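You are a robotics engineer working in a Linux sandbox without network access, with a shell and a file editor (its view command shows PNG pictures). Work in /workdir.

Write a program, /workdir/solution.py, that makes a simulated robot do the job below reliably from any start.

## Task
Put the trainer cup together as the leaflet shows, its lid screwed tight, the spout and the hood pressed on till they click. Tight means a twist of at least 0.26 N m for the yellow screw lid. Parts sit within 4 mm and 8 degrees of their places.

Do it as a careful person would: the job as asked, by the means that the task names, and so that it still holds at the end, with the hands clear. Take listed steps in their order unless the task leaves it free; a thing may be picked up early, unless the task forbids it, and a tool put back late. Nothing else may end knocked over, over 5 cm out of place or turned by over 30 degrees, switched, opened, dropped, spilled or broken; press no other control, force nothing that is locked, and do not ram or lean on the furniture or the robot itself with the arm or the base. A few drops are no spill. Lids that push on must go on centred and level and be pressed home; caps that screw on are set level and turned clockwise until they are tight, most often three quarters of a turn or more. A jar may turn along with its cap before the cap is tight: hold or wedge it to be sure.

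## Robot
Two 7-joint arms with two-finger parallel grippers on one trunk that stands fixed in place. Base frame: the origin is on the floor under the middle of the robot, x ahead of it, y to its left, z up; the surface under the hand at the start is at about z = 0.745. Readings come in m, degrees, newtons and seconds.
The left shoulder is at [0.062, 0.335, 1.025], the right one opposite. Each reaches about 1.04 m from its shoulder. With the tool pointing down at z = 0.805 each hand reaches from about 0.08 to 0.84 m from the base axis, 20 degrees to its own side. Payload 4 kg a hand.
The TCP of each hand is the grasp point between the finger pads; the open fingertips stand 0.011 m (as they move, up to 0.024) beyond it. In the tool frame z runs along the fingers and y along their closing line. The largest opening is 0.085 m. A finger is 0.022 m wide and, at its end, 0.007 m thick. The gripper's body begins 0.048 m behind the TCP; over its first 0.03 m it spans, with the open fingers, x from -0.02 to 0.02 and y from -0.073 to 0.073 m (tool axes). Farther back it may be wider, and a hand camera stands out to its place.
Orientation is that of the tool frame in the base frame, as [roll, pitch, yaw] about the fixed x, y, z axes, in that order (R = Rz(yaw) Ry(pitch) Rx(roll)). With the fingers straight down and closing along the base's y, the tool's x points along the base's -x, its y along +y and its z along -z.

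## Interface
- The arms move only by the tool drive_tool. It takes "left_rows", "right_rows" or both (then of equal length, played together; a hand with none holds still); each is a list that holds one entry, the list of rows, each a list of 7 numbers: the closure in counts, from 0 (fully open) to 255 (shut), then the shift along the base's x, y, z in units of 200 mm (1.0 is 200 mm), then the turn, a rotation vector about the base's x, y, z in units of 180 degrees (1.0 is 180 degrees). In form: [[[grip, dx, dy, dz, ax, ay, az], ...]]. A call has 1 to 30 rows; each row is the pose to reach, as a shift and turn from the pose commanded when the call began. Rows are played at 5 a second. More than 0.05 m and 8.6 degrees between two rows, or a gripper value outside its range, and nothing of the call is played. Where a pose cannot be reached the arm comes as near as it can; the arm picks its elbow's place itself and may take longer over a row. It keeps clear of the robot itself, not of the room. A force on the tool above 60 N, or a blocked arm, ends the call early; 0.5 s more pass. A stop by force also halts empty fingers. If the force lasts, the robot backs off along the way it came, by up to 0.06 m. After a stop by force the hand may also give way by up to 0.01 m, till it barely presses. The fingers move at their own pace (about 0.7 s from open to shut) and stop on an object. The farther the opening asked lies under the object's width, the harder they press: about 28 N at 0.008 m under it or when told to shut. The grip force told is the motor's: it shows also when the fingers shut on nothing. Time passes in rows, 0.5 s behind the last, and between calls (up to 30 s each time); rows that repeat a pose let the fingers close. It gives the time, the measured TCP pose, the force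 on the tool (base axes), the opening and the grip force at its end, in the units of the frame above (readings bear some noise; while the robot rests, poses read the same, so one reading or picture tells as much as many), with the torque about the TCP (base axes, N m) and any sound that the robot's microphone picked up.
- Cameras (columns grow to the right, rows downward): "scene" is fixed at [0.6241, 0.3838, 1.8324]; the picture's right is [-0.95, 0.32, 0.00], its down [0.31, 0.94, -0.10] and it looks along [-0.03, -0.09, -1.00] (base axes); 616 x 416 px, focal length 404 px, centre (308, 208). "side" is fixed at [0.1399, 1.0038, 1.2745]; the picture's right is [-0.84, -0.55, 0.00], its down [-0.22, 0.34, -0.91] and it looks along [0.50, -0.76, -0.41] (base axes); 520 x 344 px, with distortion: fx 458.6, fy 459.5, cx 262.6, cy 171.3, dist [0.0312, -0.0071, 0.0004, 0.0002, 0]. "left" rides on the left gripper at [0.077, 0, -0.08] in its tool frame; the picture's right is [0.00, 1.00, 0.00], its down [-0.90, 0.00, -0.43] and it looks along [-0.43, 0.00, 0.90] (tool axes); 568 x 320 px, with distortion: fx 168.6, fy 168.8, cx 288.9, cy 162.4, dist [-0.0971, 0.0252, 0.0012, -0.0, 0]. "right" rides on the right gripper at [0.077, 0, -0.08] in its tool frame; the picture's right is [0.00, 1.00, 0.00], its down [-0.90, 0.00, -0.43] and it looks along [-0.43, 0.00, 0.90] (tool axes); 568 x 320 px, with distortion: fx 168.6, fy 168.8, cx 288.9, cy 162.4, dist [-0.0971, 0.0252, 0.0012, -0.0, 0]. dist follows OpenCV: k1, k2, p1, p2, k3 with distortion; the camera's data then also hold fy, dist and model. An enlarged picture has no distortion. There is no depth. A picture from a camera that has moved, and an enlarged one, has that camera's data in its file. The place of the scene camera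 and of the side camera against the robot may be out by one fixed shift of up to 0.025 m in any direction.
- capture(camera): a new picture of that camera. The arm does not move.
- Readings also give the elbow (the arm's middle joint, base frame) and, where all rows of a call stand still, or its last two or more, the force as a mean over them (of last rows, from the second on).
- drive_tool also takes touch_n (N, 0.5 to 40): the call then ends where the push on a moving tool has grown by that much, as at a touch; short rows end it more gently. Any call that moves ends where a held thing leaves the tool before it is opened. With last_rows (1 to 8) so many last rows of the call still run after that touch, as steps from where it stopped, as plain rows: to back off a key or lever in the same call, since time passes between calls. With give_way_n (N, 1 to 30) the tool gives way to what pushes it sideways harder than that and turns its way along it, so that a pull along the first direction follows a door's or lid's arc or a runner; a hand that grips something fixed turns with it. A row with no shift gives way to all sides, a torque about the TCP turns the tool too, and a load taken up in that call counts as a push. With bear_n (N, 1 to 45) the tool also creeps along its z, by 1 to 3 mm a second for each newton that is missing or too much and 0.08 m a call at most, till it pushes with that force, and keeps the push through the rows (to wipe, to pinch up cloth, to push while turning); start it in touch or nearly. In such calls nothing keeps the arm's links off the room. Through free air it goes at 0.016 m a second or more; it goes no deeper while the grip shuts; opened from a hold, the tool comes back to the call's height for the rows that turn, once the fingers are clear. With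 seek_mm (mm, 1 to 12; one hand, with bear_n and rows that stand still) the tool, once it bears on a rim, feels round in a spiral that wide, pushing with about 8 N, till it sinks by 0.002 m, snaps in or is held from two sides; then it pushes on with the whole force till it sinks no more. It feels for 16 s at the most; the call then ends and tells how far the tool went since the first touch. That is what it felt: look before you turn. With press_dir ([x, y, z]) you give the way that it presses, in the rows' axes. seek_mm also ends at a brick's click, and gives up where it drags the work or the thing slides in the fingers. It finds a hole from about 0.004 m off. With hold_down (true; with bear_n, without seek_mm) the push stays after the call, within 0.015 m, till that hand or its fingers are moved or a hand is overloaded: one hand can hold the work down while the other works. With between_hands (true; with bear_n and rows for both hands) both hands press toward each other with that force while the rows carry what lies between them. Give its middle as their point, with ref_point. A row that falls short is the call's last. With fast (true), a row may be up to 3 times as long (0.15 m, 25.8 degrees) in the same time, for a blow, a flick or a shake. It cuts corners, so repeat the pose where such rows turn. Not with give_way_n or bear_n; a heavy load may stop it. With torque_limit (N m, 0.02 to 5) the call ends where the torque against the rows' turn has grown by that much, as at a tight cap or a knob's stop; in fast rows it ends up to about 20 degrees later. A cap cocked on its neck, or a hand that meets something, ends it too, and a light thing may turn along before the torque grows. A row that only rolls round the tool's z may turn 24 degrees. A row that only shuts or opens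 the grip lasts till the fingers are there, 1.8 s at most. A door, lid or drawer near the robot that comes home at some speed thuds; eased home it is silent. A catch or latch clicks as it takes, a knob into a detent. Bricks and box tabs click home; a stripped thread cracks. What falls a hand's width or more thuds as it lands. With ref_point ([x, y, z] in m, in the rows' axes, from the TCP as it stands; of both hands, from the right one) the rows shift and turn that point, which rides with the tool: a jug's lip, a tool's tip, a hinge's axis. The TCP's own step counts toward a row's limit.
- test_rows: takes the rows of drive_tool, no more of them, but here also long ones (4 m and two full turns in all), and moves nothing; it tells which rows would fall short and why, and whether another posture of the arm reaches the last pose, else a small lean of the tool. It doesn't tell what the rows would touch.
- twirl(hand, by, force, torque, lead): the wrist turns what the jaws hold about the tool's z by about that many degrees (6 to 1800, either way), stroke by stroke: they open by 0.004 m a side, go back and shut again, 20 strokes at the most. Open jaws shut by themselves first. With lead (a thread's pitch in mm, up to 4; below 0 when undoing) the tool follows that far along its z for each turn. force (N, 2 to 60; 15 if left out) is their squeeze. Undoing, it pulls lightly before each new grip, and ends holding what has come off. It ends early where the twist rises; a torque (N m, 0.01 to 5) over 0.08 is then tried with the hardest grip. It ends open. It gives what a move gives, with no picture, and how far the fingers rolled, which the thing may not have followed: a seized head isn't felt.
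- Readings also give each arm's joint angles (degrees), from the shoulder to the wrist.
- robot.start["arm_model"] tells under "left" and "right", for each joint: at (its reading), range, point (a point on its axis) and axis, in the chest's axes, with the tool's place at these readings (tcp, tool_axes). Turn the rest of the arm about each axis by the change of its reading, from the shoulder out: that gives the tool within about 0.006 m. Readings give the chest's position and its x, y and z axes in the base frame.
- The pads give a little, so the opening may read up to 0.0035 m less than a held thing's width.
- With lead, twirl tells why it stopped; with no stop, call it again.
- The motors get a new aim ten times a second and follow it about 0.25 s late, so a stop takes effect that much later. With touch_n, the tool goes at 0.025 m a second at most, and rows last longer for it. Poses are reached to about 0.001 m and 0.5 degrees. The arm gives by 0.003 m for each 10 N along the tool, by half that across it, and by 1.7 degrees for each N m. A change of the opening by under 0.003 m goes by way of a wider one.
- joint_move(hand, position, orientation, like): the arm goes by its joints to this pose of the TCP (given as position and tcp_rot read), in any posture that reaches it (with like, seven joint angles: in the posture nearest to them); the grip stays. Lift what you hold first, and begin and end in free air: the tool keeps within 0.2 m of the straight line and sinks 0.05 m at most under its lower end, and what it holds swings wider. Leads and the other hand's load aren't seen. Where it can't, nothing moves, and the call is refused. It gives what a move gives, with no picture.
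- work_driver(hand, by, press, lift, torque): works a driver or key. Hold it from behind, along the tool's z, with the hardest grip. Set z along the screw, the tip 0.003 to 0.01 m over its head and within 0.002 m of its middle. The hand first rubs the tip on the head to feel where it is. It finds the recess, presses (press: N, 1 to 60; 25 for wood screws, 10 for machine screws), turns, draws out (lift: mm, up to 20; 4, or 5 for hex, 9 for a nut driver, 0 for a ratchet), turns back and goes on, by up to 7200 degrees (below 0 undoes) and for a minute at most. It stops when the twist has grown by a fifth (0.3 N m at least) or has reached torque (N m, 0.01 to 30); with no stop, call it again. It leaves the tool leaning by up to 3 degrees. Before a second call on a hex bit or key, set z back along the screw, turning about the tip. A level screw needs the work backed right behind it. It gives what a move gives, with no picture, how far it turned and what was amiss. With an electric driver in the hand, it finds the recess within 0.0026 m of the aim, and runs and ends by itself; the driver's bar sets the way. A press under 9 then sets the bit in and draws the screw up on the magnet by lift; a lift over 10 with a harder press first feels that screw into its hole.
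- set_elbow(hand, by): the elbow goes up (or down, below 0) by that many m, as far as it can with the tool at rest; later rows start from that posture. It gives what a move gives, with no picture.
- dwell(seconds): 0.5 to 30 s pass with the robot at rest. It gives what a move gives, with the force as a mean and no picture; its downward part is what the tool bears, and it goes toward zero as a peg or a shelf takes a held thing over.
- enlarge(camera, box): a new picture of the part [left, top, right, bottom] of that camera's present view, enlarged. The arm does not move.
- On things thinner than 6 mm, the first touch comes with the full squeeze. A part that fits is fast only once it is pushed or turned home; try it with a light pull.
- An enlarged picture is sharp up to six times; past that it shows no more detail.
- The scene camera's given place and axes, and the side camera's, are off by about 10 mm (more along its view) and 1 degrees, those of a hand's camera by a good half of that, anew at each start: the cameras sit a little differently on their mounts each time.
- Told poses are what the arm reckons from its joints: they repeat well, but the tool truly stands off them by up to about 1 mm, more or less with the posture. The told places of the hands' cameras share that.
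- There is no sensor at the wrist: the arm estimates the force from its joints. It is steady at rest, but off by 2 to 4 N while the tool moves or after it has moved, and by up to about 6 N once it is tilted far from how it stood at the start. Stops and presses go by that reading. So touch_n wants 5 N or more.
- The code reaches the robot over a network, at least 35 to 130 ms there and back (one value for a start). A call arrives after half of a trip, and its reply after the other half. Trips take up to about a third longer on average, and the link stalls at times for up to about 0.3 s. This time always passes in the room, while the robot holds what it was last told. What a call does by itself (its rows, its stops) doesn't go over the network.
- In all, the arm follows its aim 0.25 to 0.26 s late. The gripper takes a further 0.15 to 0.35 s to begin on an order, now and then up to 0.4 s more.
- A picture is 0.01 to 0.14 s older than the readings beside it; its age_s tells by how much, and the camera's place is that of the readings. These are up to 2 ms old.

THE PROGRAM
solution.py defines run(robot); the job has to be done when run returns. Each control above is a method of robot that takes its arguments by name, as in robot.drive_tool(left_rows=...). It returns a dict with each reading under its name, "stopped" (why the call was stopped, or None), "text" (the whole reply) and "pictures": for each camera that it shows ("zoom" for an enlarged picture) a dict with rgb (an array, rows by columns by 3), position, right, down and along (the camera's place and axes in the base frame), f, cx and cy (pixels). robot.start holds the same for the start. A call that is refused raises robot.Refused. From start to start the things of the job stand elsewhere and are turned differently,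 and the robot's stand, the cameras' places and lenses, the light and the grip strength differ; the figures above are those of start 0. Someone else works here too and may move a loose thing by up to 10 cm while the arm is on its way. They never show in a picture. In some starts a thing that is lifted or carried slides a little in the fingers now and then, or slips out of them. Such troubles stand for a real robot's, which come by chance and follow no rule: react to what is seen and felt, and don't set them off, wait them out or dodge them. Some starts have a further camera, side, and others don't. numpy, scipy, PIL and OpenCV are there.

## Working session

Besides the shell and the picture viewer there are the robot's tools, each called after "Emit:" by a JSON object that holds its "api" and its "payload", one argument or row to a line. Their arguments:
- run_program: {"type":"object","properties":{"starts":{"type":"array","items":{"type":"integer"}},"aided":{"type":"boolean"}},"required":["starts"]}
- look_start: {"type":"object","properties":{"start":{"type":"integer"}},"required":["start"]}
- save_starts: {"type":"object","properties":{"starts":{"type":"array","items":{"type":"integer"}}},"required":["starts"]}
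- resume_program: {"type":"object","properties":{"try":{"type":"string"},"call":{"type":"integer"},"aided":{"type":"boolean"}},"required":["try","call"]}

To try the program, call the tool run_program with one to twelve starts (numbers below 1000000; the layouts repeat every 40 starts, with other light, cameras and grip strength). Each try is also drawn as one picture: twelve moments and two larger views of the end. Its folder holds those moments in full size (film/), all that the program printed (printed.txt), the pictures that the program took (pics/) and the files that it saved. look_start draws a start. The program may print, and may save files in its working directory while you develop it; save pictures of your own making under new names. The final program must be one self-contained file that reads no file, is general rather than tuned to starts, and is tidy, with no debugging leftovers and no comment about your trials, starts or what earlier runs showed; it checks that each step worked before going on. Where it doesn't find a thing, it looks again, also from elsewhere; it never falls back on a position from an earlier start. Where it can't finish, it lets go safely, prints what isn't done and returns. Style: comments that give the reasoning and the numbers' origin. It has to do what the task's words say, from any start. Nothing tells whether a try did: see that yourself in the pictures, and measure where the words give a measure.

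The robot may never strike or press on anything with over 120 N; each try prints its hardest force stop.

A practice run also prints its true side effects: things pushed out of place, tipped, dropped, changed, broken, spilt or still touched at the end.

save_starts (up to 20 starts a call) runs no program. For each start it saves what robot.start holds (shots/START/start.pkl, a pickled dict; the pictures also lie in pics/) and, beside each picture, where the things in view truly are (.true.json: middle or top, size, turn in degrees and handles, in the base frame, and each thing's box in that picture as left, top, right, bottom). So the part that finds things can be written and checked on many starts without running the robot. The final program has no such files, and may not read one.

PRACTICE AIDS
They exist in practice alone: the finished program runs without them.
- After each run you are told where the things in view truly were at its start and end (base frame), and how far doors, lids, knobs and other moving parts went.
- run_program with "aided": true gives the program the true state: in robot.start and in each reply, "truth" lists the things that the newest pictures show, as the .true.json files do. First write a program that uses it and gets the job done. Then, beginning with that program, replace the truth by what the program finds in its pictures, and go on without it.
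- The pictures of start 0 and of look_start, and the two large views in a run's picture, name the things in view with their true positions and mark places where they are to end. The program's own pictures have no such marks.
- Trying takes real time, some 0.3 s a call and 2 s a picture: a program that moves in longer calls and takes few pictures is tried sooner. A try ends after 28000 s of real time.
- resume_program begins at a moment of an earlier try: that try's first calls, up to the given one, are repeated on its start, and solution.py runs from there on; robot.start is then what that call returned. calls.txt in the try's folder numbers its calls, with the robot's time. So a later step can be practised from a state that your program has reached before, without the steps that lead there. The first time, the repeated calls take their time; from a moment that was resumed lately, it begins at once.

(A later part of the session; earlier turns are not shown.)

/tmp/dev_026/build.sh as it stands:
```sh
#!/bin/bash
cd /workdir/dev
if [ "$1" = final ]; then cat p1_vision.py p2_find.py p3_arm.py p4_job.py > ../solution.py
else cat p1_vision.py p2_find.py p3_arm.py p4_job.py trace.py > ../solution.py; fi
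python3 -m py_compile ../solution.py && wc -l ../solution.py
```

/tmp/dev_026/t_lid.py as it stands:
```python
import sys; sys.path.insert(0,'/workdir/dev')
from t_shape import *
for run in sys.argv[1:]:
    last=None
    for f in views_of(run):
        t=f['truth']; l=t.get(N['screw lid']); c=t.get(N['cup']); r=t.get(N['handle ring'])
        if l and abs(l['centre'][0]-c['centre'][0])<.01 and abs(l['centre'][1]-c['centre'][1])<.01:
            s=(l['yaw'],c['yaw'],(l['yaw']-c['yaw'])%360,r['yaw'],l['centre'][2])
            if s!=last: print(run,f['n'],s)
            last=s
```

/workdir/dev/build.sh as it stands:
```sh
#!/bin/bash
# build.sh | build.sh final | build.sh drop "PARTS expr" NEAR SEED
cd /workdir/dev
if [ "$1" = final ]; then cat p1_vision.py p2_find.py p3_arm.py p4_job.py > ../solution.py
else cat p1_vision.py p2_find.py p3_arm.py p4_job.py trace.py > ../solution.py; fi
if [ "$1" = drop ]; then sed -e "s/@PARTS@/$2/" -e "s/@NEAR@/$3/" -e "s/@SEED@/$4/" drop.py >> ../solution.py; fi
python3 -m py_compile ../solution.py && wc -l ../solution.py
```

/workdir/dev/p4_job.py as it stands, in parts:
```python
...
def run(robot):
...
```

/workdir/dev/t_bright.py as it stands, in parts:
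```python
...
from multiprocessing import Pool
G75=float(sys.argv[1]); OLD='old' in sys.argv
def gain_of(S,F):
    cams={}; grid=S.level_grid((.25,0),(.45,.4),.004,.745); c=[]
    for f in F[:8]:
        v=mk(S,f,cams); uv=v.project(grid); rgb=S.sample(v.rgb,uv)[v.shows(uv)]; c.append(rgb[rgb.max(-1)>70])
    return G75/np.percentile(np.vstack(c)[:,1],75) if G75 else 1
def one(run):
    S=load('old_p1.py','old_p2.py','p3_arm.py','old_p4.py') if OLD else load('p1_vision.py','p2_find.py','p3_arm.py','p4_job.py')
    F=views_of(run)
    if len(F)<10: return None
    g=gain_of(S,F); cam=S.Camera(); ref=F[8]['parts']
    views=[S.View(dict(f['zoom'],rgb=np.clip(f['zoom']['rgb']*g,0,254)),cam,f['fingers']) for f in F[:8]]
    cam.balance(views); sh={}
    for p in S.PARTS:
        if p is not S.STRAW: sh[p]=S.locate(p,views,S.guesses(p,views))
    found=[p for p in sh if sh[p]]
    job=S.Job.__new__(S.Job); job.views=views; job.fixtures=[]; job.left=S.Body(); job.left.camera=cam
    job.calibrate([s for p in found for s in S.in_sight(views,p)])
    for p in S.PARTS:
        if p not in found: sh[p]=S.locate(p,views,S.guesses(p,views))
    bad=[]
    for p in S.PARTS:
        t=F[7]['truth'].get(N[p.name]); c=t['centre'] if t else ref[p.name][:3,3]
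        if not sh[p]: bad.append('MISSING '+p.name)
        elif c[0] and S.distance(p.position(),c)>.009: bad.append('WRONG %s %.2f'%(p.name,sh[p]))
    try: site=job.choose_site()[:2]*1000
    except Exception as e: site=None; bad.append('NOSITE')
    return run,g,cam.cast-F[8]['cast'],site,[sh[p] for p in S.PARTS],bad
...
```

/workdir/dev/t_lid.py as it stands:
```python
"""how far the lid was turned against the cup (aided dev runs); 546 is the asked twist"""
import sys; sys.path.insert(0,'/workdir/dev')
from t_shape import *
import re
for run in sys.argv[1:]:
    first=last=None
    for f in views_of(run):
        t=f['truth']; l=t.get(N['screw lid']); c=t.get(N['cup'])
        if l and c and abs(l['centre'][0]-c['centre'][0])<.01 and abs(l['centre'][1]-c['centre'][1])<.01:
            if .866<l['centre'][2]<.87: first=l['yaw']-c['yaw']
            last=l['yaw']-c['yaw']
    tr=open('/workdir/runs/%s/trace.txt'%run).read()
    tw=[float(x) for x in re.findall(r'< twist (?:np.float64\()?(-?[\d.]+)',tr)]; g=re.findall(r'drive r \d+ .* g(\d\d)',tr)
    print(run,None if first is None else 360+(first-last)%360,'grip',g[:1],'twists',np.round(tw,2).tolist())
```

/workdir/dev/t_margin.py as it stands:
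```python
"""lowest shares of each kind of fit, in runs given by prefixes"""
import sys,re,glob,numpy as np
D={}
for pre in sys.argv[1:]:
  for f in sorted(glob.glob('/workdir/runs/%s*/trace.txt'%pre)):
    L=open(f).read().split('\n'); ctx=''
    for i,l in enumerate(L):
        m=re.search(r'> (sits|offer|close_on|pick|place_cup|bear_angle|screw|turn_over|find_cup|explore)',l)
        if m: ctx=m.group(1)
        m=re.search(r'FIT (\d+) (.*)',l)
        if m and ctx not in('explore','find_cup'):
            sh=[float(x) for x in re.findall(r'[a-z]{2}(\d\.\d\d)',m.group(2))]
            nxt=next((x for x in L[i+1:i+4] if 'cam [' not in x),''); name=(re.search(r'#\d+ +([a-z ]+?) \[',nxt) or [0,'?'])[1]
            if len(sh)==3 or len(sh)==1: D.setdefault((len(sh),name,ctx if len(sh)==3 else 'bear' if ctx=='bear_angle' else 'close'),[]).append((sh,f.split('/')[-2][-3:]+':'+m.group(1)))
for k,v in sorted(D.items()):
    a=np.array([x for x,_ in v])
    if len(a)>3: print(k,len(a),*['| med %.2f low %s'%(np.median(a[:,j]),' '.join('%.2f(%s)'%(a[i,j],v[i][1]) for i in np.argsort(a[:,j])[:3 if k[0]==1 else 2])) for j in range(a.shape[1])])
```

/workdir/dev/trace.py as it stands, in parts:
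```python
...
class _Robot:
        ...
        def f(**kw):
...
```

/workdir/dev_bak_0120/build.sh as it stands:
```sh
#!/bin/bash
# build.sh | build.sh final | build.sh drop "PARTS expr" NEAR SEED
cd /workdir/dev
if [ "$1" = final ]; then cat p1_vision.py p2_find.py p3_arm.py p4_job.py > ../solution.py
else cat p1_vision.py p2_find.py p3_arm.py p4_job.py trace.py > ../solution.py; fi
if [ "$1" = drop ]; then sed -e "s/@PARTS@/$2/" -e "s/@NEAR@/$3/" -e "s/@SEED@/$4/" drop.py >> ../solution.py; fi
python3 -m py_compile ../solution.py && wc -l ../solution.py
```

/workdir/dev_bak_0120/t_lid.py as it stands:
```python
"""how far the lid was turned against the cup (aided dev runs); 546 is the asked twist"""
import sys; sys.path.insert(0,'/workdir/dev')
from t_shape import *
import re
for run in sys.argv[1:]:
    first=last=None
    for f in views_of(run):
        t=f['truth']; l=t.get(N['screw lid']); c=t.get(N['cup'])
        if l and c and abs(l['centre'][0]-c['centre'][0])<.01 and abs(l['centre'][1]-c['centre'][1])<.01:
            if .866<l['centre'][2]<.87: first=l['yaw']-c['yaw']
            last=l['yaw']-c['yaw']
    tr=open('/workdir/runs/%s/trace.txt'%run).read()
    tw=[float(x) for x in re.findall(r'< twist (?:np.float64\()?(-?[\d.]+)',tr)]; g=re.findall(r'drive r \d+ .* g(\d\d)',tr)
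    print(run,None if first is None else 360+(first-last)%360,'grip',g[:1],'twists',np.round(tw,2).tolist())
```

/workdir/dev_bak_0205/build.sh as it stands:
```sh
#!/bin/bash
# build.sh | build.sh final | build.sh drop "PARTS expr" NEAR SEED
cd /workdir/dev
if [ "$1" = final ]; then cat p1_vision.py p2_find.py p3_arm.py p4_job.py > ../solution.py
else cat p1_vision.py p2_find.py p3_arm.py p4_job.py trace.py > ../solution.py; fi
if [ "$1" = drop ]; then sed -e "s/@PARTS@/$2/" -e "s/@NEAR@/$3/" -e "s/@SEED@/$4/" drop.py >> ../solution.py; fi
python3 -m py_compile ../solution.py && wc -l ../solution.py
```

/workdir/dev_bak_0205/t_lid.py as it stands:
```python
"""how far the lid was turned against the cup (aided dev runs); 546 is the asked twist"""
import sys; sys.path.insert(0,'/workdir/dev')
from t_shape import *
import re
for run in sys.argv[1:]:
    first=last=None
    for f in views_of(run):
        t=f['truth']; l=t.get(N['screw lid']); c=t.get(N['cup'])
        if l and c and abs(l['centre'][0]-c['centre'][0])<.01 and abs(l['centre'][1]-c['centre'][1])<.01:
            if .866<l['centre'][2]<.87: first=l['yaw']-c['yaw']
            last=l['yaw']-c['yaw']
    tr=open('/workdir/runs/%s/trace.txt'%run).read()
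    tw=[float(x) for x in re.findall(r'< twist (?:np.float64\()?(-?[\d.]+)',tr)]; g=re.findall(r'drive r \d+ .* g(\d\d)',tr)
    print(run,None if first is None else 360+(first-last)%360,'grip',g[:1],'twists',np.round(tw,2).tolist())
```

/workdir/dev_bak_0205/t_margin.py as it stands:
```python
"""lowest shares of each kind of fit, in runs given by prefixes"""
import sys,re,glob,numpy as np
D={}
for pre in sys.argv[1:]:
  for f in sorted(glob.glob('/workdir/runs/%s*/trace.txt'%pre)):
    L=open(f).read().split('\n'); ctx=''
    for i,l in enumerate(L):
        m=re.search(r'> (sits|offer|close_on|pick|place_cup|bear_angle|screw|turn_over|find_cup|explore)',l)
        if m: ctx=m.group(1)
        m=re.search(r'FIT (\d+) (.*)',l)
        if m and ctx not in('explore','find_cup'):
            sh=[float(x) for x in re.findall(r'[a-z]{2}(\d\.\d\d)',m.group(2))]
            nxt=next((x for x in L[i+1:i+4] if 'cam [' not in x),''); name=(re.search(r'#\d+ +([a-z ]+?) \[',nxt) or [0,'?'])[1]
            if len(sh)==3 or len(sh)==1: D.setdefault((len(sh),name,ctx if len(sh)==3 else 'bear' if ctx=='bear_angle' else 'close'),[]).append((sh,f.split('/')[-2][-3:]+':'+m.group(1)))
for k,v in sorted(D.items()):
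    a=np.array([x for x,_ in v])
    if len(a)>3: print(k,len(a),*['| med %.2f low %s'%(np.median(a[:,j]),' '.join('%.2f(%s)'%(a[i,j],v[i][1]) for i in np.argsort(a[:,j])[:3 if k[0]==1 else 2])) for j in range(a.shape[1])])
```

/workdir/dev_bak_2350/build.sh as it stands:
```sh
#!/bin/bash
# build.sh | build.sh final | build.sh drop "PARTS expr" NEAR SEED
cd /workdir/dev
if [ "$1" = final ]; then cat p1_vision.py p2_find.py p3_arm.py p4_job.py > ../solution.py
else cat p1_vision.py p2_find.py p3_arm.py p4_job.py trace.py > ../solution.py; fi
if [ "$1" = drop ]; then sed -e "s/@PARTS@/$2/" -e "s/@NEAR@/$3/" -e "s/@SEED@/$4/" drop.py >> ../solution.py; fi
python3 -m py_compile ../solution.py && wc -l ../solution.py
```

View /tmp/a.png

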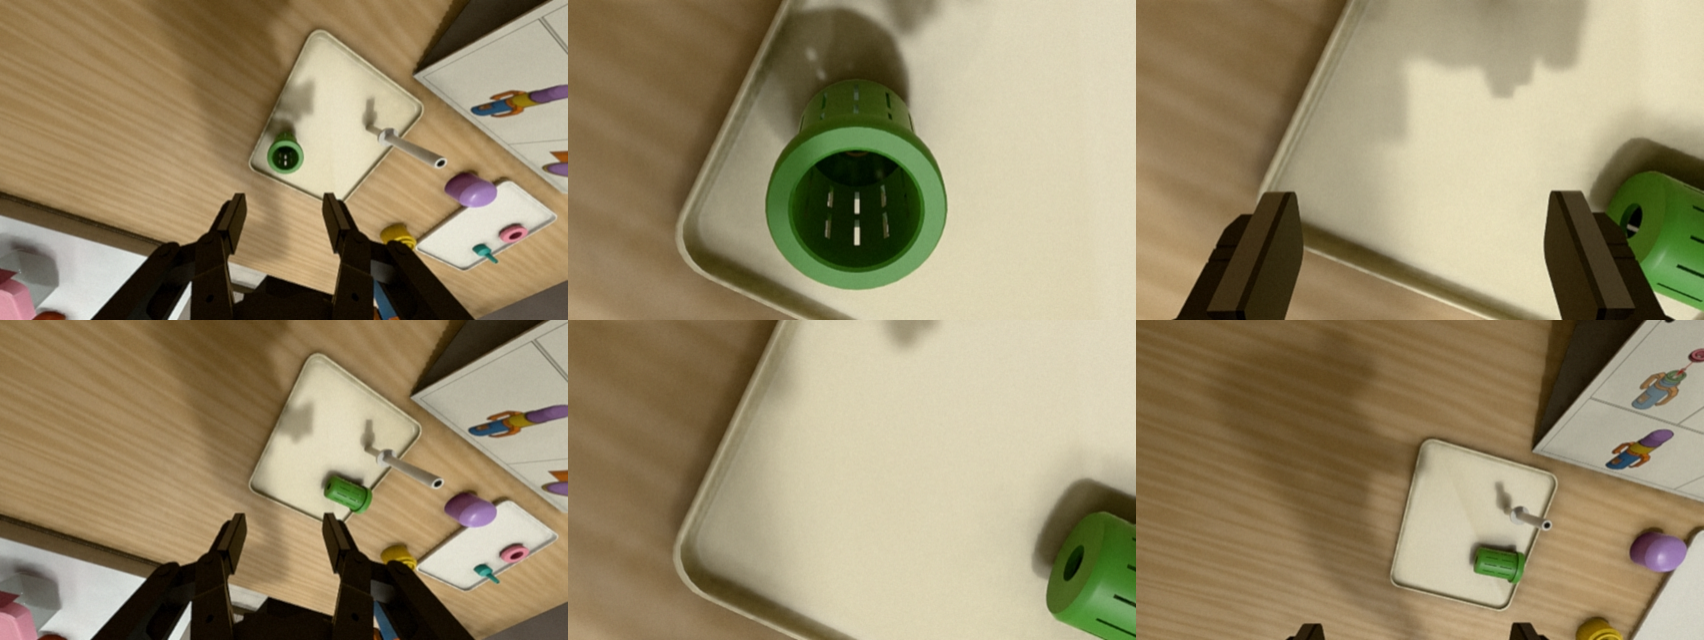

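```bash
cd /workdir && awk '$1>=486 && $1<=735' runs/046_start170/trace.txt | grep -v "\. drive l .*o8[45]\|> park\|> withdraw\|> swoop" | cut -c1-175 | head -70
```

```text
 486.8 #232      . drive l 3  [ 479.6  399.7 1060.1] o24.5 g0 F [-1.1  1.9 -1.7] q [-6 16  4 85 -1 79  1]   
 487.6 #233      . drive l 1  [ 479.6  399.7 1060.1] o24.5 g0 F [-1.4  2.3 -1.3] q [-6 16  4 85 -1 79  1]   
 489.4 #234      . joint l 0  [ 477.7  381.  1040. ] o24.8 g0 F [-1.4  1.   0.6] q [-2 30  1 71  7 98 13]   
 491.8 #235      . drive l 9  [476.9 381.2 860. ] o24.5 g0 F [-1.5  1.5 -0.7] q [-2 40  1 89  7 70  9]   
 491.8 #236     FIT 30 st0.82
 491.8 #236           straw [364.8 406.7 761.7] lean 94.5  
 493.0 #237     . drive l 2  [466.9 383.4 831.7] o24.5 g0 F [-1.6 -0.6  2. ] q [-2 42  1 92  7 66  9]   
 496.5 #238     . drive l 14 {'touch_n': 6} [448.3 389.1 775.2] o24.5 g0 F [ 0.4  1.3 -0.2] q [-2 46  1 97  7 56  8]   
 498.1 #239     . drive l 2  [448.2 389.1 775.2] o9.9 g25 F [ 0.1  1.  -0.3] q [-2 46  1 97  7 56  8]   
 498.1 #239     > set_down straw
 498.1 #239      > choose_spot straw
 498.1 #239      < choose_spot [382. 414. 829.] b-100 t75
 501.2 #240       . drive l 3  [447.7 389.3 795.5] o9.9 g25 F [-1.4  0.9 -1.3] q [-2 44  1 97  7 58  8]   
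 503.0 #241       . drive l 6  [ 447.8  389.  1040.3] o9.9 g25 F [-1.5  0.6 -1.8] q [-3 26  1 78  7 95 13]   
 511.6 #242       . joint l 0  [ 382.5  414.4 1039.5] o9.9 g25 F [-0.5  3.3  0.9] q [-75  60 -60  85 -15  98 116]   
 514.2 #243       . drive l 10  [381.6 414.1 853.7] o9.9 g25 F [0.4 2.1 0.8] q [-72  78 -51  86  -2  86 127]   
 516.6 #244      . drive l 8 {'touch_n': 6} [381.3 414.5 829.8] o9.9 g25 F [-0.6  0.4  2.8] q [-72  81 -50  85   0  86 128]  stopped in row 8 (left hand): the force on the too
 518.0 #245      . drive l 2  [381.3 414.5 829.8] o25.5 g0 F [0.2 0.4 1.8] q [-72  81 -50  85   0  86 128]   
 519.5 #246      . drive l 4  [389.6 462.2 843.5] o25.5 g0 F [-0.4  2.9  1.4] q [-72  80 -50  76   0  95 128]   
 520.7 #247       . drive l 3  [389.8 461.6 862.9] o25.5 g0 F [-0.3  1.9  0.6] q [-72  79 -51  76  -2  95 127]   
 522.1 #248       . drive l 4  [ 388.8  461.3 1040. ] o25.5 g0 F [0.9 3.2 1. ] q [-75  62 -58  76 -13 106 116]   
 529.5 #249       . joint l 0  [ 479.7  399.7 1039.7] o25.5 g0 F [-2.4  0.2 -1.4] q [-10  17  -1  88   0  75  -1]   
 529.5 #249    > search straw
 535.9 #255     locate straw 0.56 [372.2 221.1 749.4] lean 6  None
 535.9 #255     > examine straw [371.3 227.6 813.6]
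 556.1 #263      locate straw 0.00 [372.2 221.1 749.4] lean 6  None
 556.1 #263     locate straw 0.00 [372.2 221.1 749.4] lean 6  None
 556.1 #263     > examine straw [332.7 214.1 817. ]
 575.6 #271      locate straw 0.00 [372.2 221.1 749.4] lean 6  None
 597.1 #286     locate straw 0.88 [386.2 402.4 762.5] lean 93  None
 597.1 #286     > examine straw [401.7 464.9 759.1]
 626.3 #294      locate straw 0.71 [386.3 401.5 760.7] lean 94  None
 638.8 #297      . joint l 0  [ 479.7  399.8 1039.7] o85.3 g0 F [-1.5  2.3 -1.9] q [-10  17  -1  88   1  75  -1]   
 638.8 #297    > plan_side_grip straw
 638.8 #297    < plan_side_grip [ 0. 20. 83.] b-90 t75
 638.8 #297    > turn_over straw [ 0. 20. 83.] b-90 t75
 640.6 #298      . drive l 3  [ 479.9  399.7 1060.4] o24.8 g0 F [-2.2  0.3 -1.9] q [-10  16  -1  85   0  79  -1]   
 641.4 #299      . drive l 1  [ 479.8  399.7 1060.3] o24.8 g0 F [-1.9  0.3 -1.8] q [-10  16  -1  85   0  79  -1]   
 643.9 #300      . joint l 0  [ 407.5  513.7 1040.3] o24.8 g0 F [0.4 0.  0.6] q [-39  21   0  84 -14  88 -34]   
 646.4 #301      . drive l 9  [408.6 512.9 860.3] o24.8 g0 F [-1.1  1.1  0.7] q [-39  34   0 102 -16  59 -26]   
 646.4 #302     FIT 31 st0.73
 646.4 #302           straw [385.7 400.  760.7] lean 93.9  
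 647.6 #303     . drive l 2  [407.  502.1 831.5] o24.8 g0 F [-1.8  1.1  1.6] q [-38  36   0 104 -18  54 -25]   
 651.0 #304     . drive l 14 {'touch_n': 6} [405.9 481.9 775.3] o24.8 g0 F [-0.4  1.5  2.7] q [-38  42  -3 109 -19  44 -25]   
 652.5 #305     . drive l 2  [406.  482.  775.5] o10.5 g25 F [0.  1.7 2.3] q [-38  42  -3 109 -19  44 -25]   
 652.5 #305     > set_down straw
 652.5 #305      > choose_spot straw
 652.5 #305      < choose_spot [382. 414. 828.] b-100 t75
 655.7 #306       . drive l 3  [405.8 482.2 795.3] o10.5 g25 F [-1.4  0.8 -2.8] q [-38  39  -2 108 -19  46 -26]   
 657.5 #307       . drive l 6  [ 405.9  481.4 1039.8] o10.5 g26 F [-1.8  1.  -1.7] q [-35  18   1  89 -15  86 -37]   
 667.7 #308       . joint l 0  [ 382.3  414.9 1039.7] o9.9 g25 F [ 0.5  2.  -0.5] q [-76  61 -62  85 -14  98 115]   
 670.4 #309       . drive l 10  [382.3 413.7 852.8] o9.9 g25 F [-2.2  2.9  1. ] q [-73  79 -52  86  -1  86 126]   
 672.6 #310      . drive l 8 {'touch_n': 6} [382.5 413.7 829.3] o9.9 g24 F [-2.6  3.   4.5] q [-72  81 -51  84   0  86 127]   
 674.0 #311      . drive l 2  [382.5 413.5 827.3] o25.5 g0 F [-2.1  1.9  1.7] q [-72  81 -51  84   0  85 127]   
 675.5 #312      . drive l 4  [390.8 461.3 840.6] o25.5 g0 F [-0.5  2.3 -0.3] q [-72  81 -51  75   0  94 128]   
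 676.7 #313       . drive l 3  [391.  461.1 860.6] o25.5 g0 F [-0.8  2.1 -0.4] q [-72  79 -52  76  -1  95 126]   
 678.3 #314       . drive l 4  [ 390.7  461.2 1040.8] o25.5 g0 F [-1.8  2.7 -0.4] q [-75  63 -59  75 -13 106 116]   
 685.0 #315       . joint l 0  [ 479.5  399.6 1039.8] o25.5 g0 F [-1.5  0.9 -0.5] q [-11  17  -1  88   0  76  -1]   
 685.0 #315    > search straw
 691.4 #321     locate straw 0.79 [378.6 392.2 745. ] lean 1  None
 691.4 #321     > examine straw [379.  392.8 809.5]
 710.9 #329      locate straw 0.60 [380.6 392.2 746.1] lean 1  None
 721.3 #332      . joint l 0  [ 480.4  400.  1039.7] o85.3 g0 F [-0.9  2.2  0.4] q [-6 17  5 88 -1 76  1]   
 721.3 #332    > plan_grip straw
 721.3 #332    < plan_grip [379. 393. 884.] b10 t1
 721.3 #332   > pick straw
 721.3 #332    > stand_up straw
 721.3 #332     > plan_grip straw
 721.3 #332     < plan_grip [379. 393. 884.] b10 t1
 721.3 #332    > plan_grip straw
```

```bash
cd /workdir && python3 - <<'EOF'
s=open('dev/t_bright.py').read()
s=s.replace("G75=float(sys.argv[1]);","""OPT=dict(a.split('=') for a in sys.argv if '=' in a); rng=np.random.default_rng(0)
def spoil(rgb,g,tint):
    x=rgb.astype(np.float32)*g*tint
    if 'blur' in OPT: x=cv2.GaussianBlur(x,(0,0),float(OPT['blur']))
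    if 'noise' in OPT: x=x+rng.normal(0,float(OPT['noise']),x.shape)
    return np.clip(x,0,254)
G75=float(sys.argv[1]);""")
s=s.replace("rgb=np.clip(f['zoom']['rgb']*g,0,254)","rgb=spoil(f['zoom']['rgb'],g,tint)")
s=s.replace("    g=gain_of(S,F);","    k=int(run.split('start')[1]); tint=np.exp(float(OPT.get('tint',0))*np.array([(-1)**k,0,(-1)**(k//2)]))\n    g=gain_of(S,F);")
open('dev/t_bright.py','w').write(s)
EOF
export OMP_NUM_THREADS=1; for o in "245" "100" "0 blur=1.2" "0 noise=7" "0 tint=0.1"; do echo "== $o"; python3 dev/t_bright.py $o 3 2>&1 | grep -v "\[\]$"; done
```

```text
== 245
045_start162 gain 1.67 [0.02 0.01] [336. 210.] [0.66 0.88 0.89 0.   0.86 0.8  0.73 0.72] ['MISSING straw']
045_start156 gain 1.38 [0.01 0.01] [340. 210.] [0.43 0.52 0.72 0.68 0.54 0.51 0.47 0.33] ['WRONG hood 0.33']
044_start147 gain 1.53 [0.02 0.01] [432. 210.] [0.75 0.82 0.75 0.   0.7  0.76 0.83 0.77] ['MISSING straw']
041_start129 gain 1.39 [ 0.   -0.02] [392. 210.] [0.75 0.   0.83 0.65 0.83 0.83 0.95 0.84] ['MISSING handle ring']
027_start96 gain 1.46 [0.02 0.01] [284. 210.] [0.78 0.   0.63 0.69 0.69 0.8  0.94 0.95] ['MISSING handle ring']
023_start84 gain 1.52 [ 0.01 -0.01] [432. 210.] [0.8  0.76 0.74 0.   0.87 0.8  0.88 0.91] ['MISSING straw']
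046_start173 gain 1.07 [0.02 0.  ] [288. 210.] [0.89 0.   0.77 0.82 0.66 0.88 0.95 0.88] ['MISSING handle ring']
34 mean [0.7  0.7  0.76 0.67 0.7  0.74 0.82 0.74] cast change [ 0.01 -0.  ] [0.01 0.01] [0.02 0.03]
== 100
045_start153 gain 0.56 [-0.01 -0.01] [376. 210.] [0.5  0.94 0.5  0.68 0.63 0.6  0.69 0.51] ['WRONG hood 0.51']
043_start138 gain 0.63 [-0.01 -0.01] [336. 210.] [0.62 0.83 0.68 0.   0.73 0.77 0.89 0.76] ['MISSING straw']
046_start173 gain 0.44 [-0.01 -0.01] None [0.88 0.   0.76 0.83 0.63 0.88 0.94 0.88] ['MISSING handle ring', 'NOSITE']
34 mean [0.69 0.78 0.75 0.72 0.71 0.74 0.82 0.73] cast change [-0.01 -0.02] [0.01 0.01] [0.03 0.05]
== 0 blur=1.2
044_start147 gain 1.00 [0. 0.] [432. 210.] [0.73 0.79 0.6  0.   0.68 0.78 0.79 0.75] ['MISSING straw']
043_start138 gain 1.00 [0. 0.] [336. 210.] [0.58 0.81 0.47 0.   0.67 0.73 0.91 0.71] ['MISSING straw']
026_start87 gain 1.00 [-0.01 -0.03] [392. 210.] [0.71 0.69 0.77 0.   0.68 0.67 0.76 0.65] ['MISSING straw']
023_start84 gain 1.00 [-0.01 -0.02] [432. 210.] [0.78 0.81 0.65 0.   0.84 0.75 0.87 0.86] ['MISSING straw']
34 mean [0.67 0.77 0.66 0.59 0.68 0.72 0.82 0.7 ] cast change [-0.01 -0.01] [0.01 0.01] [0.02 0.04]
== 0 noise=7
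Still running in the background as job /tmp/bash_jobs.1000/8c5ab5540506 (pid 13797).
```

```bash
cd /workdir && sed -n '/noise=7/,$p' /tmp/bash_jobs.1000/8c5ab5540506/stdout
```

```text
== 0 noise=7
34 mean [0.7  0.8  0.77 0.76 0.71 0.74 0.82 0.73] cast change [-0.01 -0.02] [0.01 0.01] [0.02 0.04]
== 0 tint=0.1
045_start153 gain 1.00 [-0.1  -0.09] [376. 210.] [0.5  0.94 0.51 0.67 0.62 0.6  0.7  0.53] ['WRONG hood 0.53']
046_start173 gain 1.00 [-0.1 -0.1] None [0.9  0.   0.77 0.83 0.6  0.87 0.94 0.88] ['MISSING handle ring', 'NOSITE']
34 mean [0.7  0.79 0.77 0.75 0.71 0.74 0.83 0.73] cast change [-0.01 -0.01] [0.1  0.09] [0.12 0.13]
```

```bash
cd /workdir && dev/build.sh && awk 'length>120' solution.py | head -3 | cut -c1-60
```

```text
1873 ../solution.py
_N={'cup':'blue trainer cup','handle ring':'orange handle ri
    if isinstance(x,np.ndarray): return str((x[:3,3]*1000).r
            notes=[l[:150] for l in r['text'].split('\n') if
```

Emit:
{"api": "run_program", "payload": {
  "starts": [173,83,161,124],
  "aided": true
}}

```text
start 173: the program ran to its end; ended at 524 s after 309 calls; force stops 0; side effects: none; picture: runs/047_start173/film.png
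truly, at the start (base frame, m): blue trainer cup middle [0.558, 0.266, 0.799], turned -128.0 degrees; orange handle ring middle [0.471, 0.488, 0.775], turned 15.0 degrees; green fruit basket middle [0.452, 0.236, 0.777], turned -5.0 degrees; white inner straw middle [0.604, 0.434, 0.813], turned 99.0 degrees; pink seal ring middle [0.426, -0.061, 0.754], turned -35.0 degrees; yellow screw lid middle [0.505, -0.018, 0.771], turned 90.0 degrees; teal spout middle [0.645, 0.227, 0.763], turned -112.0 degrees; purple hood middle [0.536, -0.126, 0.768], turned 167.0 degrees; cream tray middle [0.553, 0.471, 0.764], turned -81.0 degrees; white tray middle [0.555, 0.027, 0.751], turned -90.0 degrees; trainer cup leaflet middle [0.792, 0.231, 0.878], turned -90.0 degrees
truly, at the end (base frame, m): blue trainer cup middle [0.289, 0.212, 0.799], turned -11.0 degrees; orange handle ring middle [0.289, 0.211, 0.809], turned -9.0 degrees; green fruit basket middle [0.288, 0.212, 0.83], turned -2.0 degrees; white inner straw middle [0.289, 0.211, 0.817], turned 73.0 degrees; pink seal ring middle [0.288, 0.211, 0.862], turned -61.0 degrees; yellow screw lid middle [0.289, 0.212, 0.862], turned -73.0 degrees; teal spout middle [0.289, 0.212, 0.89], turned -109.0 degrees; purple hood middle [0.289, 0.212, 0.895], turned -149.0 degrees; cream tray middle [0.553, 0.471, 0.764], turned -81.0 degrees; trainer cup leaflet middle [0.792, 0.231, 0.878], turned -90.0 degrees
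The trainer cup is together.
real 1057 cpu 30

start 83: the program ran to its end; ended at 509 s after 283 calls; force stops 0; side effects: none; picture: runs/047_start83/film.png
truly, at the start (base frame, m): blue trainer cup middle [0.512, 0.221, 0.799], turned -103.0 degrees; orange handle ring middle [0.463, 0.344, 0.773], turned 134.0 degrees; green fruit basket middle [0.554, 0.499, 0.78], turned 91.0 degrees; white inner straw middle [0.603, 0.401, 0.813], turned 102.0 degrees; pink seal ring middle [0.649, -0.113, 0.751], turned -162.0 degrees; yellow screw lid middle [0.546, -0.126, 0.767], turned 97.0 degrees; teal spout middle [0.415, 0.088, 0.763], turned 142.0 degrees; purple hood middle [0.626, 0.078, 0.772], turned -122.0 degrees; white tray middle [0.561, 0.015, 0.751], turned -78.0 degrees; cream tray middle [0.55, 0.436, 0.764], turned -78.0 degrees
truly, at the end (base frame, m): blue trainer cup middle [0.279, 0.212, 0.799], turned -3.0 degrees; orange handle ring middle [0.279, 0.212, 0.809], turned 177.0 degrees; green fruit basket middle [0.278, 0.213, 0.83], turned 69.0 degrees; white inner straw middle [0.278, 0.213, 0.817], turned 93.0 degrees; pink seal ring middle [0.277, 0.213, 0.862], turned -121.0 degrees; yellow screw lid middle [0.279, 0.212, 0.862], turned -56.0 degrees; teal spout middle [0.279, 0.212, 0.89], turned 177.0 degrees; purple hood middle [0.279, 0.212, 0.895], turned -98.0 degrees; cream tray middle [0.55, 0.436, 0.764], turned -78.0 degrees; trainer cup leaflet middle [0.794, 0.23, 0.878], turned -90.0 degrees
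The trainer cup is together.
real 984 cpu 30

start 161: the program ran to its end; ended at 601 s after 315 calls; force stops 0; side effects: none; picture: runs/047_start161/film.png
truly, at the start (base frame, m): blue trainer cup middle [0.5, 0.177, 0.799], turned 129.0 degrees; orange handle ring middle [0.449, 0.526, 0.775], turned 132.0 degrees; green fruit basket middle [0.431, 0.314, 0.777], turned -128.0 degrees; white inner straw middle [0.579, 0.424, 0.813], turned 77.0 degrees; pink seal ring middle [0.43, 0.0, 0.753], turned 15.0 degrees; yellow screw lid middle [0.553, -0.116, 0.767], turned 50.0 degrees; teal spout middle [0.417, 0.15, 0.763], turned 75.0 degrees; purple hood middle [0.606, -0.03, 0.772], turned 90.0 degrees; white tray middle [0.561, 0.015, 0.751], turned -90.0 degrees; cream tray middle [0.545, 0.478, 0.764], turned -103.0 degrees
truly, at the end (base frame, m): blue trainer cup middle [0.279, 0.211, 0.799], turned -11.0 degrees; orange handle ring middle [0.278, 0.211, 0.809], turned 171.0 degrees; green fruit basket middle [0.28, 0.211, 0.83], turned -132.0 degrees; white inner straw middle [0.28, 0.211, 0.817], turned 59.0 degrees; pink seal ring middle [0.28, 0.211, 0.862], turned 96.0 degrees; yellow screw lid middle [0.279, 0.211, 0.862], turned -108.0 degrees; teal spout middle [0.279, 0.211, 0.89], turned 102.0 degrees; purple hood middle [0.279, 0.211, 0.895], turned 124.0 degrees; cream tray middle [0.545, 0.478, 0.764], turned -103.0 degrees; trainer cup leaflet middle [0.794, 0.23, 0.878], turned -90.0 degrees
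While putting on the handle ring: the handle ring or the cup is not where it should be.
The trainer cup is together.
real 1102 cpu 41

start 124: the program ran to its end; ended at 453 s after 275 calls; force stops 0; side effects: none; picture: runs/047_start124/film.png
truly, at the start (base frame, m): blue trainer cup middle [0.653, 0.221, 0.799], turned -86.0 degrees; orange handle ring middle [0.59, 0.349, 0.773], turned 115.0 degrees; green fruit basket middle [0.596, 0.545, 0.78], turned -116.0 degrees; white inner straw middle [0.742, 0.446, 0.813], turned 100.0 degrees; pink seal ring middle [0.694, 0.301, 0.751], turned -46.0 degrees; yellow screw lid middle [0.686, -0.078, 0.767], turned -29.0 degrees; teal spout middle [0.783, 0.146, 0.767], turned 171.0 degrees; purple hood middle [0.567, 0.169, 0.768], turned 140.0 degrees
truly, at the end (base frame, m): blue trainer cup middle [0.427, 0.21, 0.799], turned -4.0 degrees; orange handle ring middle [0.428, 0.21, 0.809], turned 176.0 degrees; green fruit basket middle [0.427, 0.209, 0.83], turned -143.0 degrees; white inner straw middle [0.426, 0.208, 0.817], turned 85.0 degrees; pink seal ring middle [0.427, 0.209, 0.862], turned -50.0 degrees; yellow screw lid middle [0.427, 0.21, 0.862], turned 169.0 degrees; teal spout middle [0.427, 0.21, 0.89], turned -174.0 degrees; purple hood middle [0.427, 0.21, 0.895], turned 159.0 degrees; cream tray middle [0.69, 0.483, 0.764], turned -80.0 degrees
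The trainer cup is together.
real 922 cpu 30
```

```bash
cd /workdir && python3 dev/t_lid.py 047_start173 047_start83 047_start161 047_start124; python3 dev/t_margin.py 047 | cut -c1-200 | head -30; grep -n "is not where it should be" -B16 -A60 runs/047_start161/trace.txt | grep -v "\. drive l .*o8[45]\|> park\|> withdraw\|> swoop\|cam \[" | cut -c1-175 | head -70
```

```text
047_start173 551.0 grip ['22'] twists [-0.08, -0.18, -0.12, -0.12, 0.13, 0.18, 0.2, 0.06, 0.4, 0.23, 0.23, 0.48]
047_start83 552.0 grip ['34'] twists [-0.13, -0.09, -0.11, -0.1, 0.19, 0.3, 0.44, 0.42]
047_start161 552.0 grip ['42'] twists [-0.05, -0.11, -0.09, -0.11, 0.06, 0.09, 0.15, 0.53, 0.35]
047_start124 552.0 grip ['29'] twists [0.09, 0.16, 0.07, 0.14, 0.28, 0.4, 0.3, 0.29, 0.74, 0.61]
(1, '?', 'close') 4 | med 0.96 low 0.89(t83:6) 0.96(161:6) 0.97(124:6)
(1, 'cup', 'bear') 32 | med 0.94 low 0.69(173:41) 0.70(173:39) 0.72(173:37)
(1, 'cup', 'close') 12 | med 0.90 low 0.77(173:2) 0.80(173:4) 0.80(t83:4)
(1, 'fruit basket', 'close') 8 | med 0.97 low 0.96(173:19) 0.96(173:18) 0.97(124:16)
(1, 'handle ring', 'close') 8 | med 0.92 low 0.82(173:11) 0.86(173:12) 0.88(124:9)
(1, 'hood', 'close') 8 | med 0.96 low 0.81(161:48) 0.88(124:47) 0.90(t83:49)
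(1, 'screw lid', 'close') 8 | med 0.94 low 0.80(173:34) 0.88(124:32) 0.88(161:33)
(1, 'seal ring', 'close') 8 | med 0.92 low 0.80(124:26) 0.88(173:28) 0.90(161:28)
(1, 'spout', 'close') 8 | med 1.00 low 0.96(173:43) 0.99(124:41) 0.99(t83:43)
(1, 'straw', 'close') 8 | med 0.82 low 0.70(t83:23) 0.79(161:23) 0.80(161:22)
(3, 'fruit basket', 'offer') 8 | med 0.93 low 0.85(t83:21) 0.87(124:19) | med 0.94 low 0.82(161:20) 0.89(124:19) | med 0.93 low 0.79(173:21) 0.85(173:20)
(3, 'fruit basket', 'sits') 4 | med 0.98 low 0.96(t83:22) 0.98(161:21) | med 0.98 low 0.95(t83:22) 0.97(173:22) | med 0.78 low 0.61(173:22) 0.74(124:20)
(3, 'handle ring', 'bear_angle') 11 | med 0.95 low 0.08(161:12) 0.87(173:17) | med 0.78 low 0.40(161:12) 0.69(173:17) | med 0.94 low 0.74(161:12) 0.81(t83:17)
(3, 'hood', 'offer') 8 | med 0.76 low 0.67(173:51) 0.69(124:48) | med 0.82 low 0.73(t83:50) 0.78(173:51) | med 0.90 low 0.71(173:51) 0.73(173:50)
(3, 'hood', 'sits') 4 | med 0.77 low 0.76(124:50) 0.76(161:51) | med 0.98 low 0.97(124:50) 0.98(161:51) | med 0.85 low 0.64(173:52) 0.82(124:50)
(3, 'screw lid', 'bear_angle') 12 | med 0.94 low 0.91(173:42) 0.92(124:36) | med 0.97 low 0.95(161:39) 0.96(t83:40) | med 0.84 low 0.61(173:42) 0.65(173:40)
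(3, 'screw lid', 'offer') 8 | med 0.98 low 0.93(161:35) 0.94(173:36) | med 0.86 low 0.83(t83:36) 0.83(173:36) | med 0.86 low 0.73(173:36) 0.75(173:35)
(3, 'seal ring', 'offer') 8 | med 0.98 low 0.94(173:31) 0.95(124:29) | med 0.94 low 0.92(124:29) 0.93(124:28) | med 0.88 low 0.60(173:30) 0.62(173:31)
(3, 'seal ring', 'sits') 4 | med 1.00 low 0.90(173:32) 1.00(124:30) | med 0.96 low 0.95(t83:32) 0.96(173:32) | med 0.82 low 0.58(173:32) 0.82(161:31)
(3, 'spout', 'offer') 8 | med 0.84 low 0.76(173:45) 0.77(t83:45) | med 0.93 low 0.71(124:43) 0.71(124:44) | med 0.93 low 0.65(173:45) 0.69(173:46)
(3, 'spout', 'sits') 4 | med 0.90 low 0.88(t83:47) 0.90(124:45) | med 0.99 low 0.87(161:46) 0.98(t83:47) | med 0.80 low 0.58(173:47) 0.72(124:45)
(3, 'straw', 'offer') 8 | med 0.84 low 0.80(161:25) 0.81(161:24) | med 0.98 low 0.96(124:23) 0.97(124:24) | med 0.84 low 0.67(173:25) 0.71(173:26)
(3, 'straw', 'sits') 4 | med 0.86 low 0.80(t83:27) 0.84(173:27) | med 0.93 low 0.75(161:26) 0.93(124:25) | med 0.84 low 0.57(173:27) 0.84(161:26)
104-  97.0 #46      FIT 10 ri0.94
105-  97.0 #46            handle ring [449.3 526.1 748.4] lean 2.1 err[-0.4  0.8  1.5] tilt 2.1/2 yaw 131.6/132.0 
106-  98.7 #47      . drive l 2  [447.5 525.8 813.9] o58.8 g33 F [0.7 0.7 1.8] q [-35  35 -10 108   6  37  36]   
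107-  99.7 #48      . drive l 2  [447.9 526.  833.5] o58.8 g33 F [-0.6 -0.6 -0.6] q [-36  33 -11 107   6  40  36]   
108-  99.7 #48     < close_on True
109-  99.7 #48    > offer handle ring [0. 0. 0.]
110- 105.9 #49     . drive l 27  [278.9 210.  890.7] o50.0 g0 F [0.2 0.9 0.4] q [ 22   7  -7 134   1  39 -65]   
111- 105.9 #49     > bear_angle
112- 105.9 #50      FIT 11 cu0.84
113- 105.9 #50            cup [279.2 211.4 745. ] lean 0.0 err[0.2 1.4 0. ] tilt 0.0/0 yaw -150.0/-3.0 
114- 105.9 #50     < bear_angle np.float64(-2.0384313725490197)
115- 105.9 #52     FIT 12 ri0.08 ri0.40 cu0.74 5.2s
116- 105.9 #52           handle ring [278.9 210.2 795.8] lean 3.3 err[ 0.7  1.5 14.9] tilt 3.3/0 yaw -177.9/178.0 held [ 1.5 -0.  44.9] [ 3.3 -1.3]
117- 105.9 #52           cup [279.  211.9 745. ] lean 0.0 err[0.  1.9 0. ] tilt 0.0/0 yaw -2.0/-3.0 
120: 105.9 #52    !  offer Trouble('the handle ring or the cup is not where it should be')
121: 105.9 #52   !  join Trouble('the handle ring or the cup is not where it should be')
122- 105.9 #52   > recover
124- 112.2 #53     . drive l 3  [278.9 210.  890.6] o50.0 g0 F [-0.7  1.3  0.8] q [ 22   7  -7 134   2  39 -65]  stopped in row 1 (left hand): the held thing left the tool; th
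125- 113.7 #54     . drive l 4  [ 278.9  210.7 1039.5] o50.0 g0 F [-0.3 -1.2 -0.2] q [ 21  -7  -6 114  -1  73 -62]   
126- 117.6 #55     . joint l 0  [ 479.9  399.9 1039.8] o50.0 g0 F [-0.8 -0.4  0. ] q [-8 17  2 88 -1 76  0]   
128- 120.6 #56     . drive r 11  [398.8 -49.5 999. ] o68.3 g0 F [-1.7  0.3  0.6] q [-18  40 -18 127  99 -70 -17] el [ 31. -42. 135.]  
129- 128.2 #57     . joint r 0  [ 319.4 -349.8 1000. ] o68.3 g0 F [ 0.1 -0.5 -0.3] q [  0  -3   5 119   0  64  34] el [  4. -34. 145.]  
130- 128.2 #57    > find_cup
131- 131.1 #58     . drive l 11  [ 354.6  242.8 1044. ] o50.0 g0 F [ 1.  -0.5  0.6] q [  7  -4 -11 112   2  65 -19]   
132- 131.1 #61     FIT 13 cu0.32
133- 131.1 #61           cup [282.  210.6 745. ] lean 0.0 err[3.  0.6 0. ] tilt 0.0/0 yaw -2.3/-3.0 
134- 131.1 #61     FIT 14 cu0.37
135- 131.1 #61           cup [281.5 209.6 745. ] lean 0.0 err[ 2.5 -0.4  0. ] tilt 0.0/0 yaw -5.9/-3.0 
136- 131.1 #61    < find_cup True
137- 131.1 #61   > join handle ring
138- 131.1 #61    > stand_up handle ring
139- 131.1 #61     > search handle ring
143- 137.6 #67      locate handle ring 0.25 [279.1 211.2 749.5] lean 1 err[  0.3   0.9 -31.4] tilt 0.8/0 yaw -1.7/178.0 [0.279, 0.21, 0.809]
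144- 137.6 #67      > examine handle ring [279.3 210.9 777.6]
149- 152.1 #75       locate handle ring 0.00 [279.1 211.2 749.5] lean 1 err[  0.3   0.9 -31.4] tilt 0.8/0 yaw -1.7/178.0 [0.279, 0.21, 0.809]
150- 152.1 #75      locate handle ring 0.00 [279.1 211.2 749.5] lean 1 err[  0.3   0.9 -31.4] tilt 0.8/0 yaw -1.7/178.0 [0.279, 0.21, 0.809]
151- 152.1 #75      > examine handle ring [281.5 209.6 809.5]
156- 165.9 #83       locate handle ring 0.82 [279.5 211.1 782.5] lean 0 err[0.4 0.9 1.7] tilt 0.4/0 yaw 178.6/178.0 [0.279, 0.21, 0.809]
160- 173.5 #86       . joint l 0  [ 480.2  400.7 1039.6] o85.2 g0 F [-0.3 -0.8  0.5] q [-9 17  1 88 -1 76  0]   
161- 173.5 #86     > plan_grip handle ring
162- 173.5 #86     < plan_grip [279. 211. 848.] b-29 t0
163- 173.5 #86    > sits handle ring
165- 185.0 #88     . joint r 0  [ 399.9  -50.5 1000.2] o68.3 g0 F [-0.2  0.1 -0.4] q [-17  40 -17 126  99 -71 -17] el [ 31. -41. 135.]  
166- 188.4 #89     . drive r 14  [281.5 106.  825.8] o68.3 g0 F [-1.3  0.5 -0.8] q [ 11  76 -23 135  58 -72  36] el [ 46. -26. 113.]  
167- 188.4 #89     > bear_angle
168- 188.4 #90      FIT 15 cu0.92
169- 188.4 #90            cup [279.3 211.6 745. ] lean 0.0 err[0.3 1.6 0. ] tilt 0.0/0 yaw -5.9/-3.0 
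170- 188.4 #90     < bear_angle np.float64(-1.9701022816679779)
171- 188.4 #92     FIT 16 ri0.97 ri0.72 cu0.91 0.2s
172- 188.4 #92           handle ring [279.1 210.7 781. ] lean 0.3 err[0.1 0.5 0.2] tilt 0.3/0 yaw 178.7/178.0 
173- 188.4 #92           cup [279.8 211.1 745. ] lean 0.0 err[0.8 1.1 0. ] tilt 0.0/0 yaw -2.0/-3.0 
176- 188.4 #92    < sits np.True_
177- 188.4 #92   > join fruit basket
178- 188.4 #92    > pick fruit basket
179- 188.4 #92     > stand_up fruit basket
180- 188.4 #92      > plan_grip fruit basket
181- 188.4 #92      < plan_grip [431. 315. 818.] b-3 t0
```

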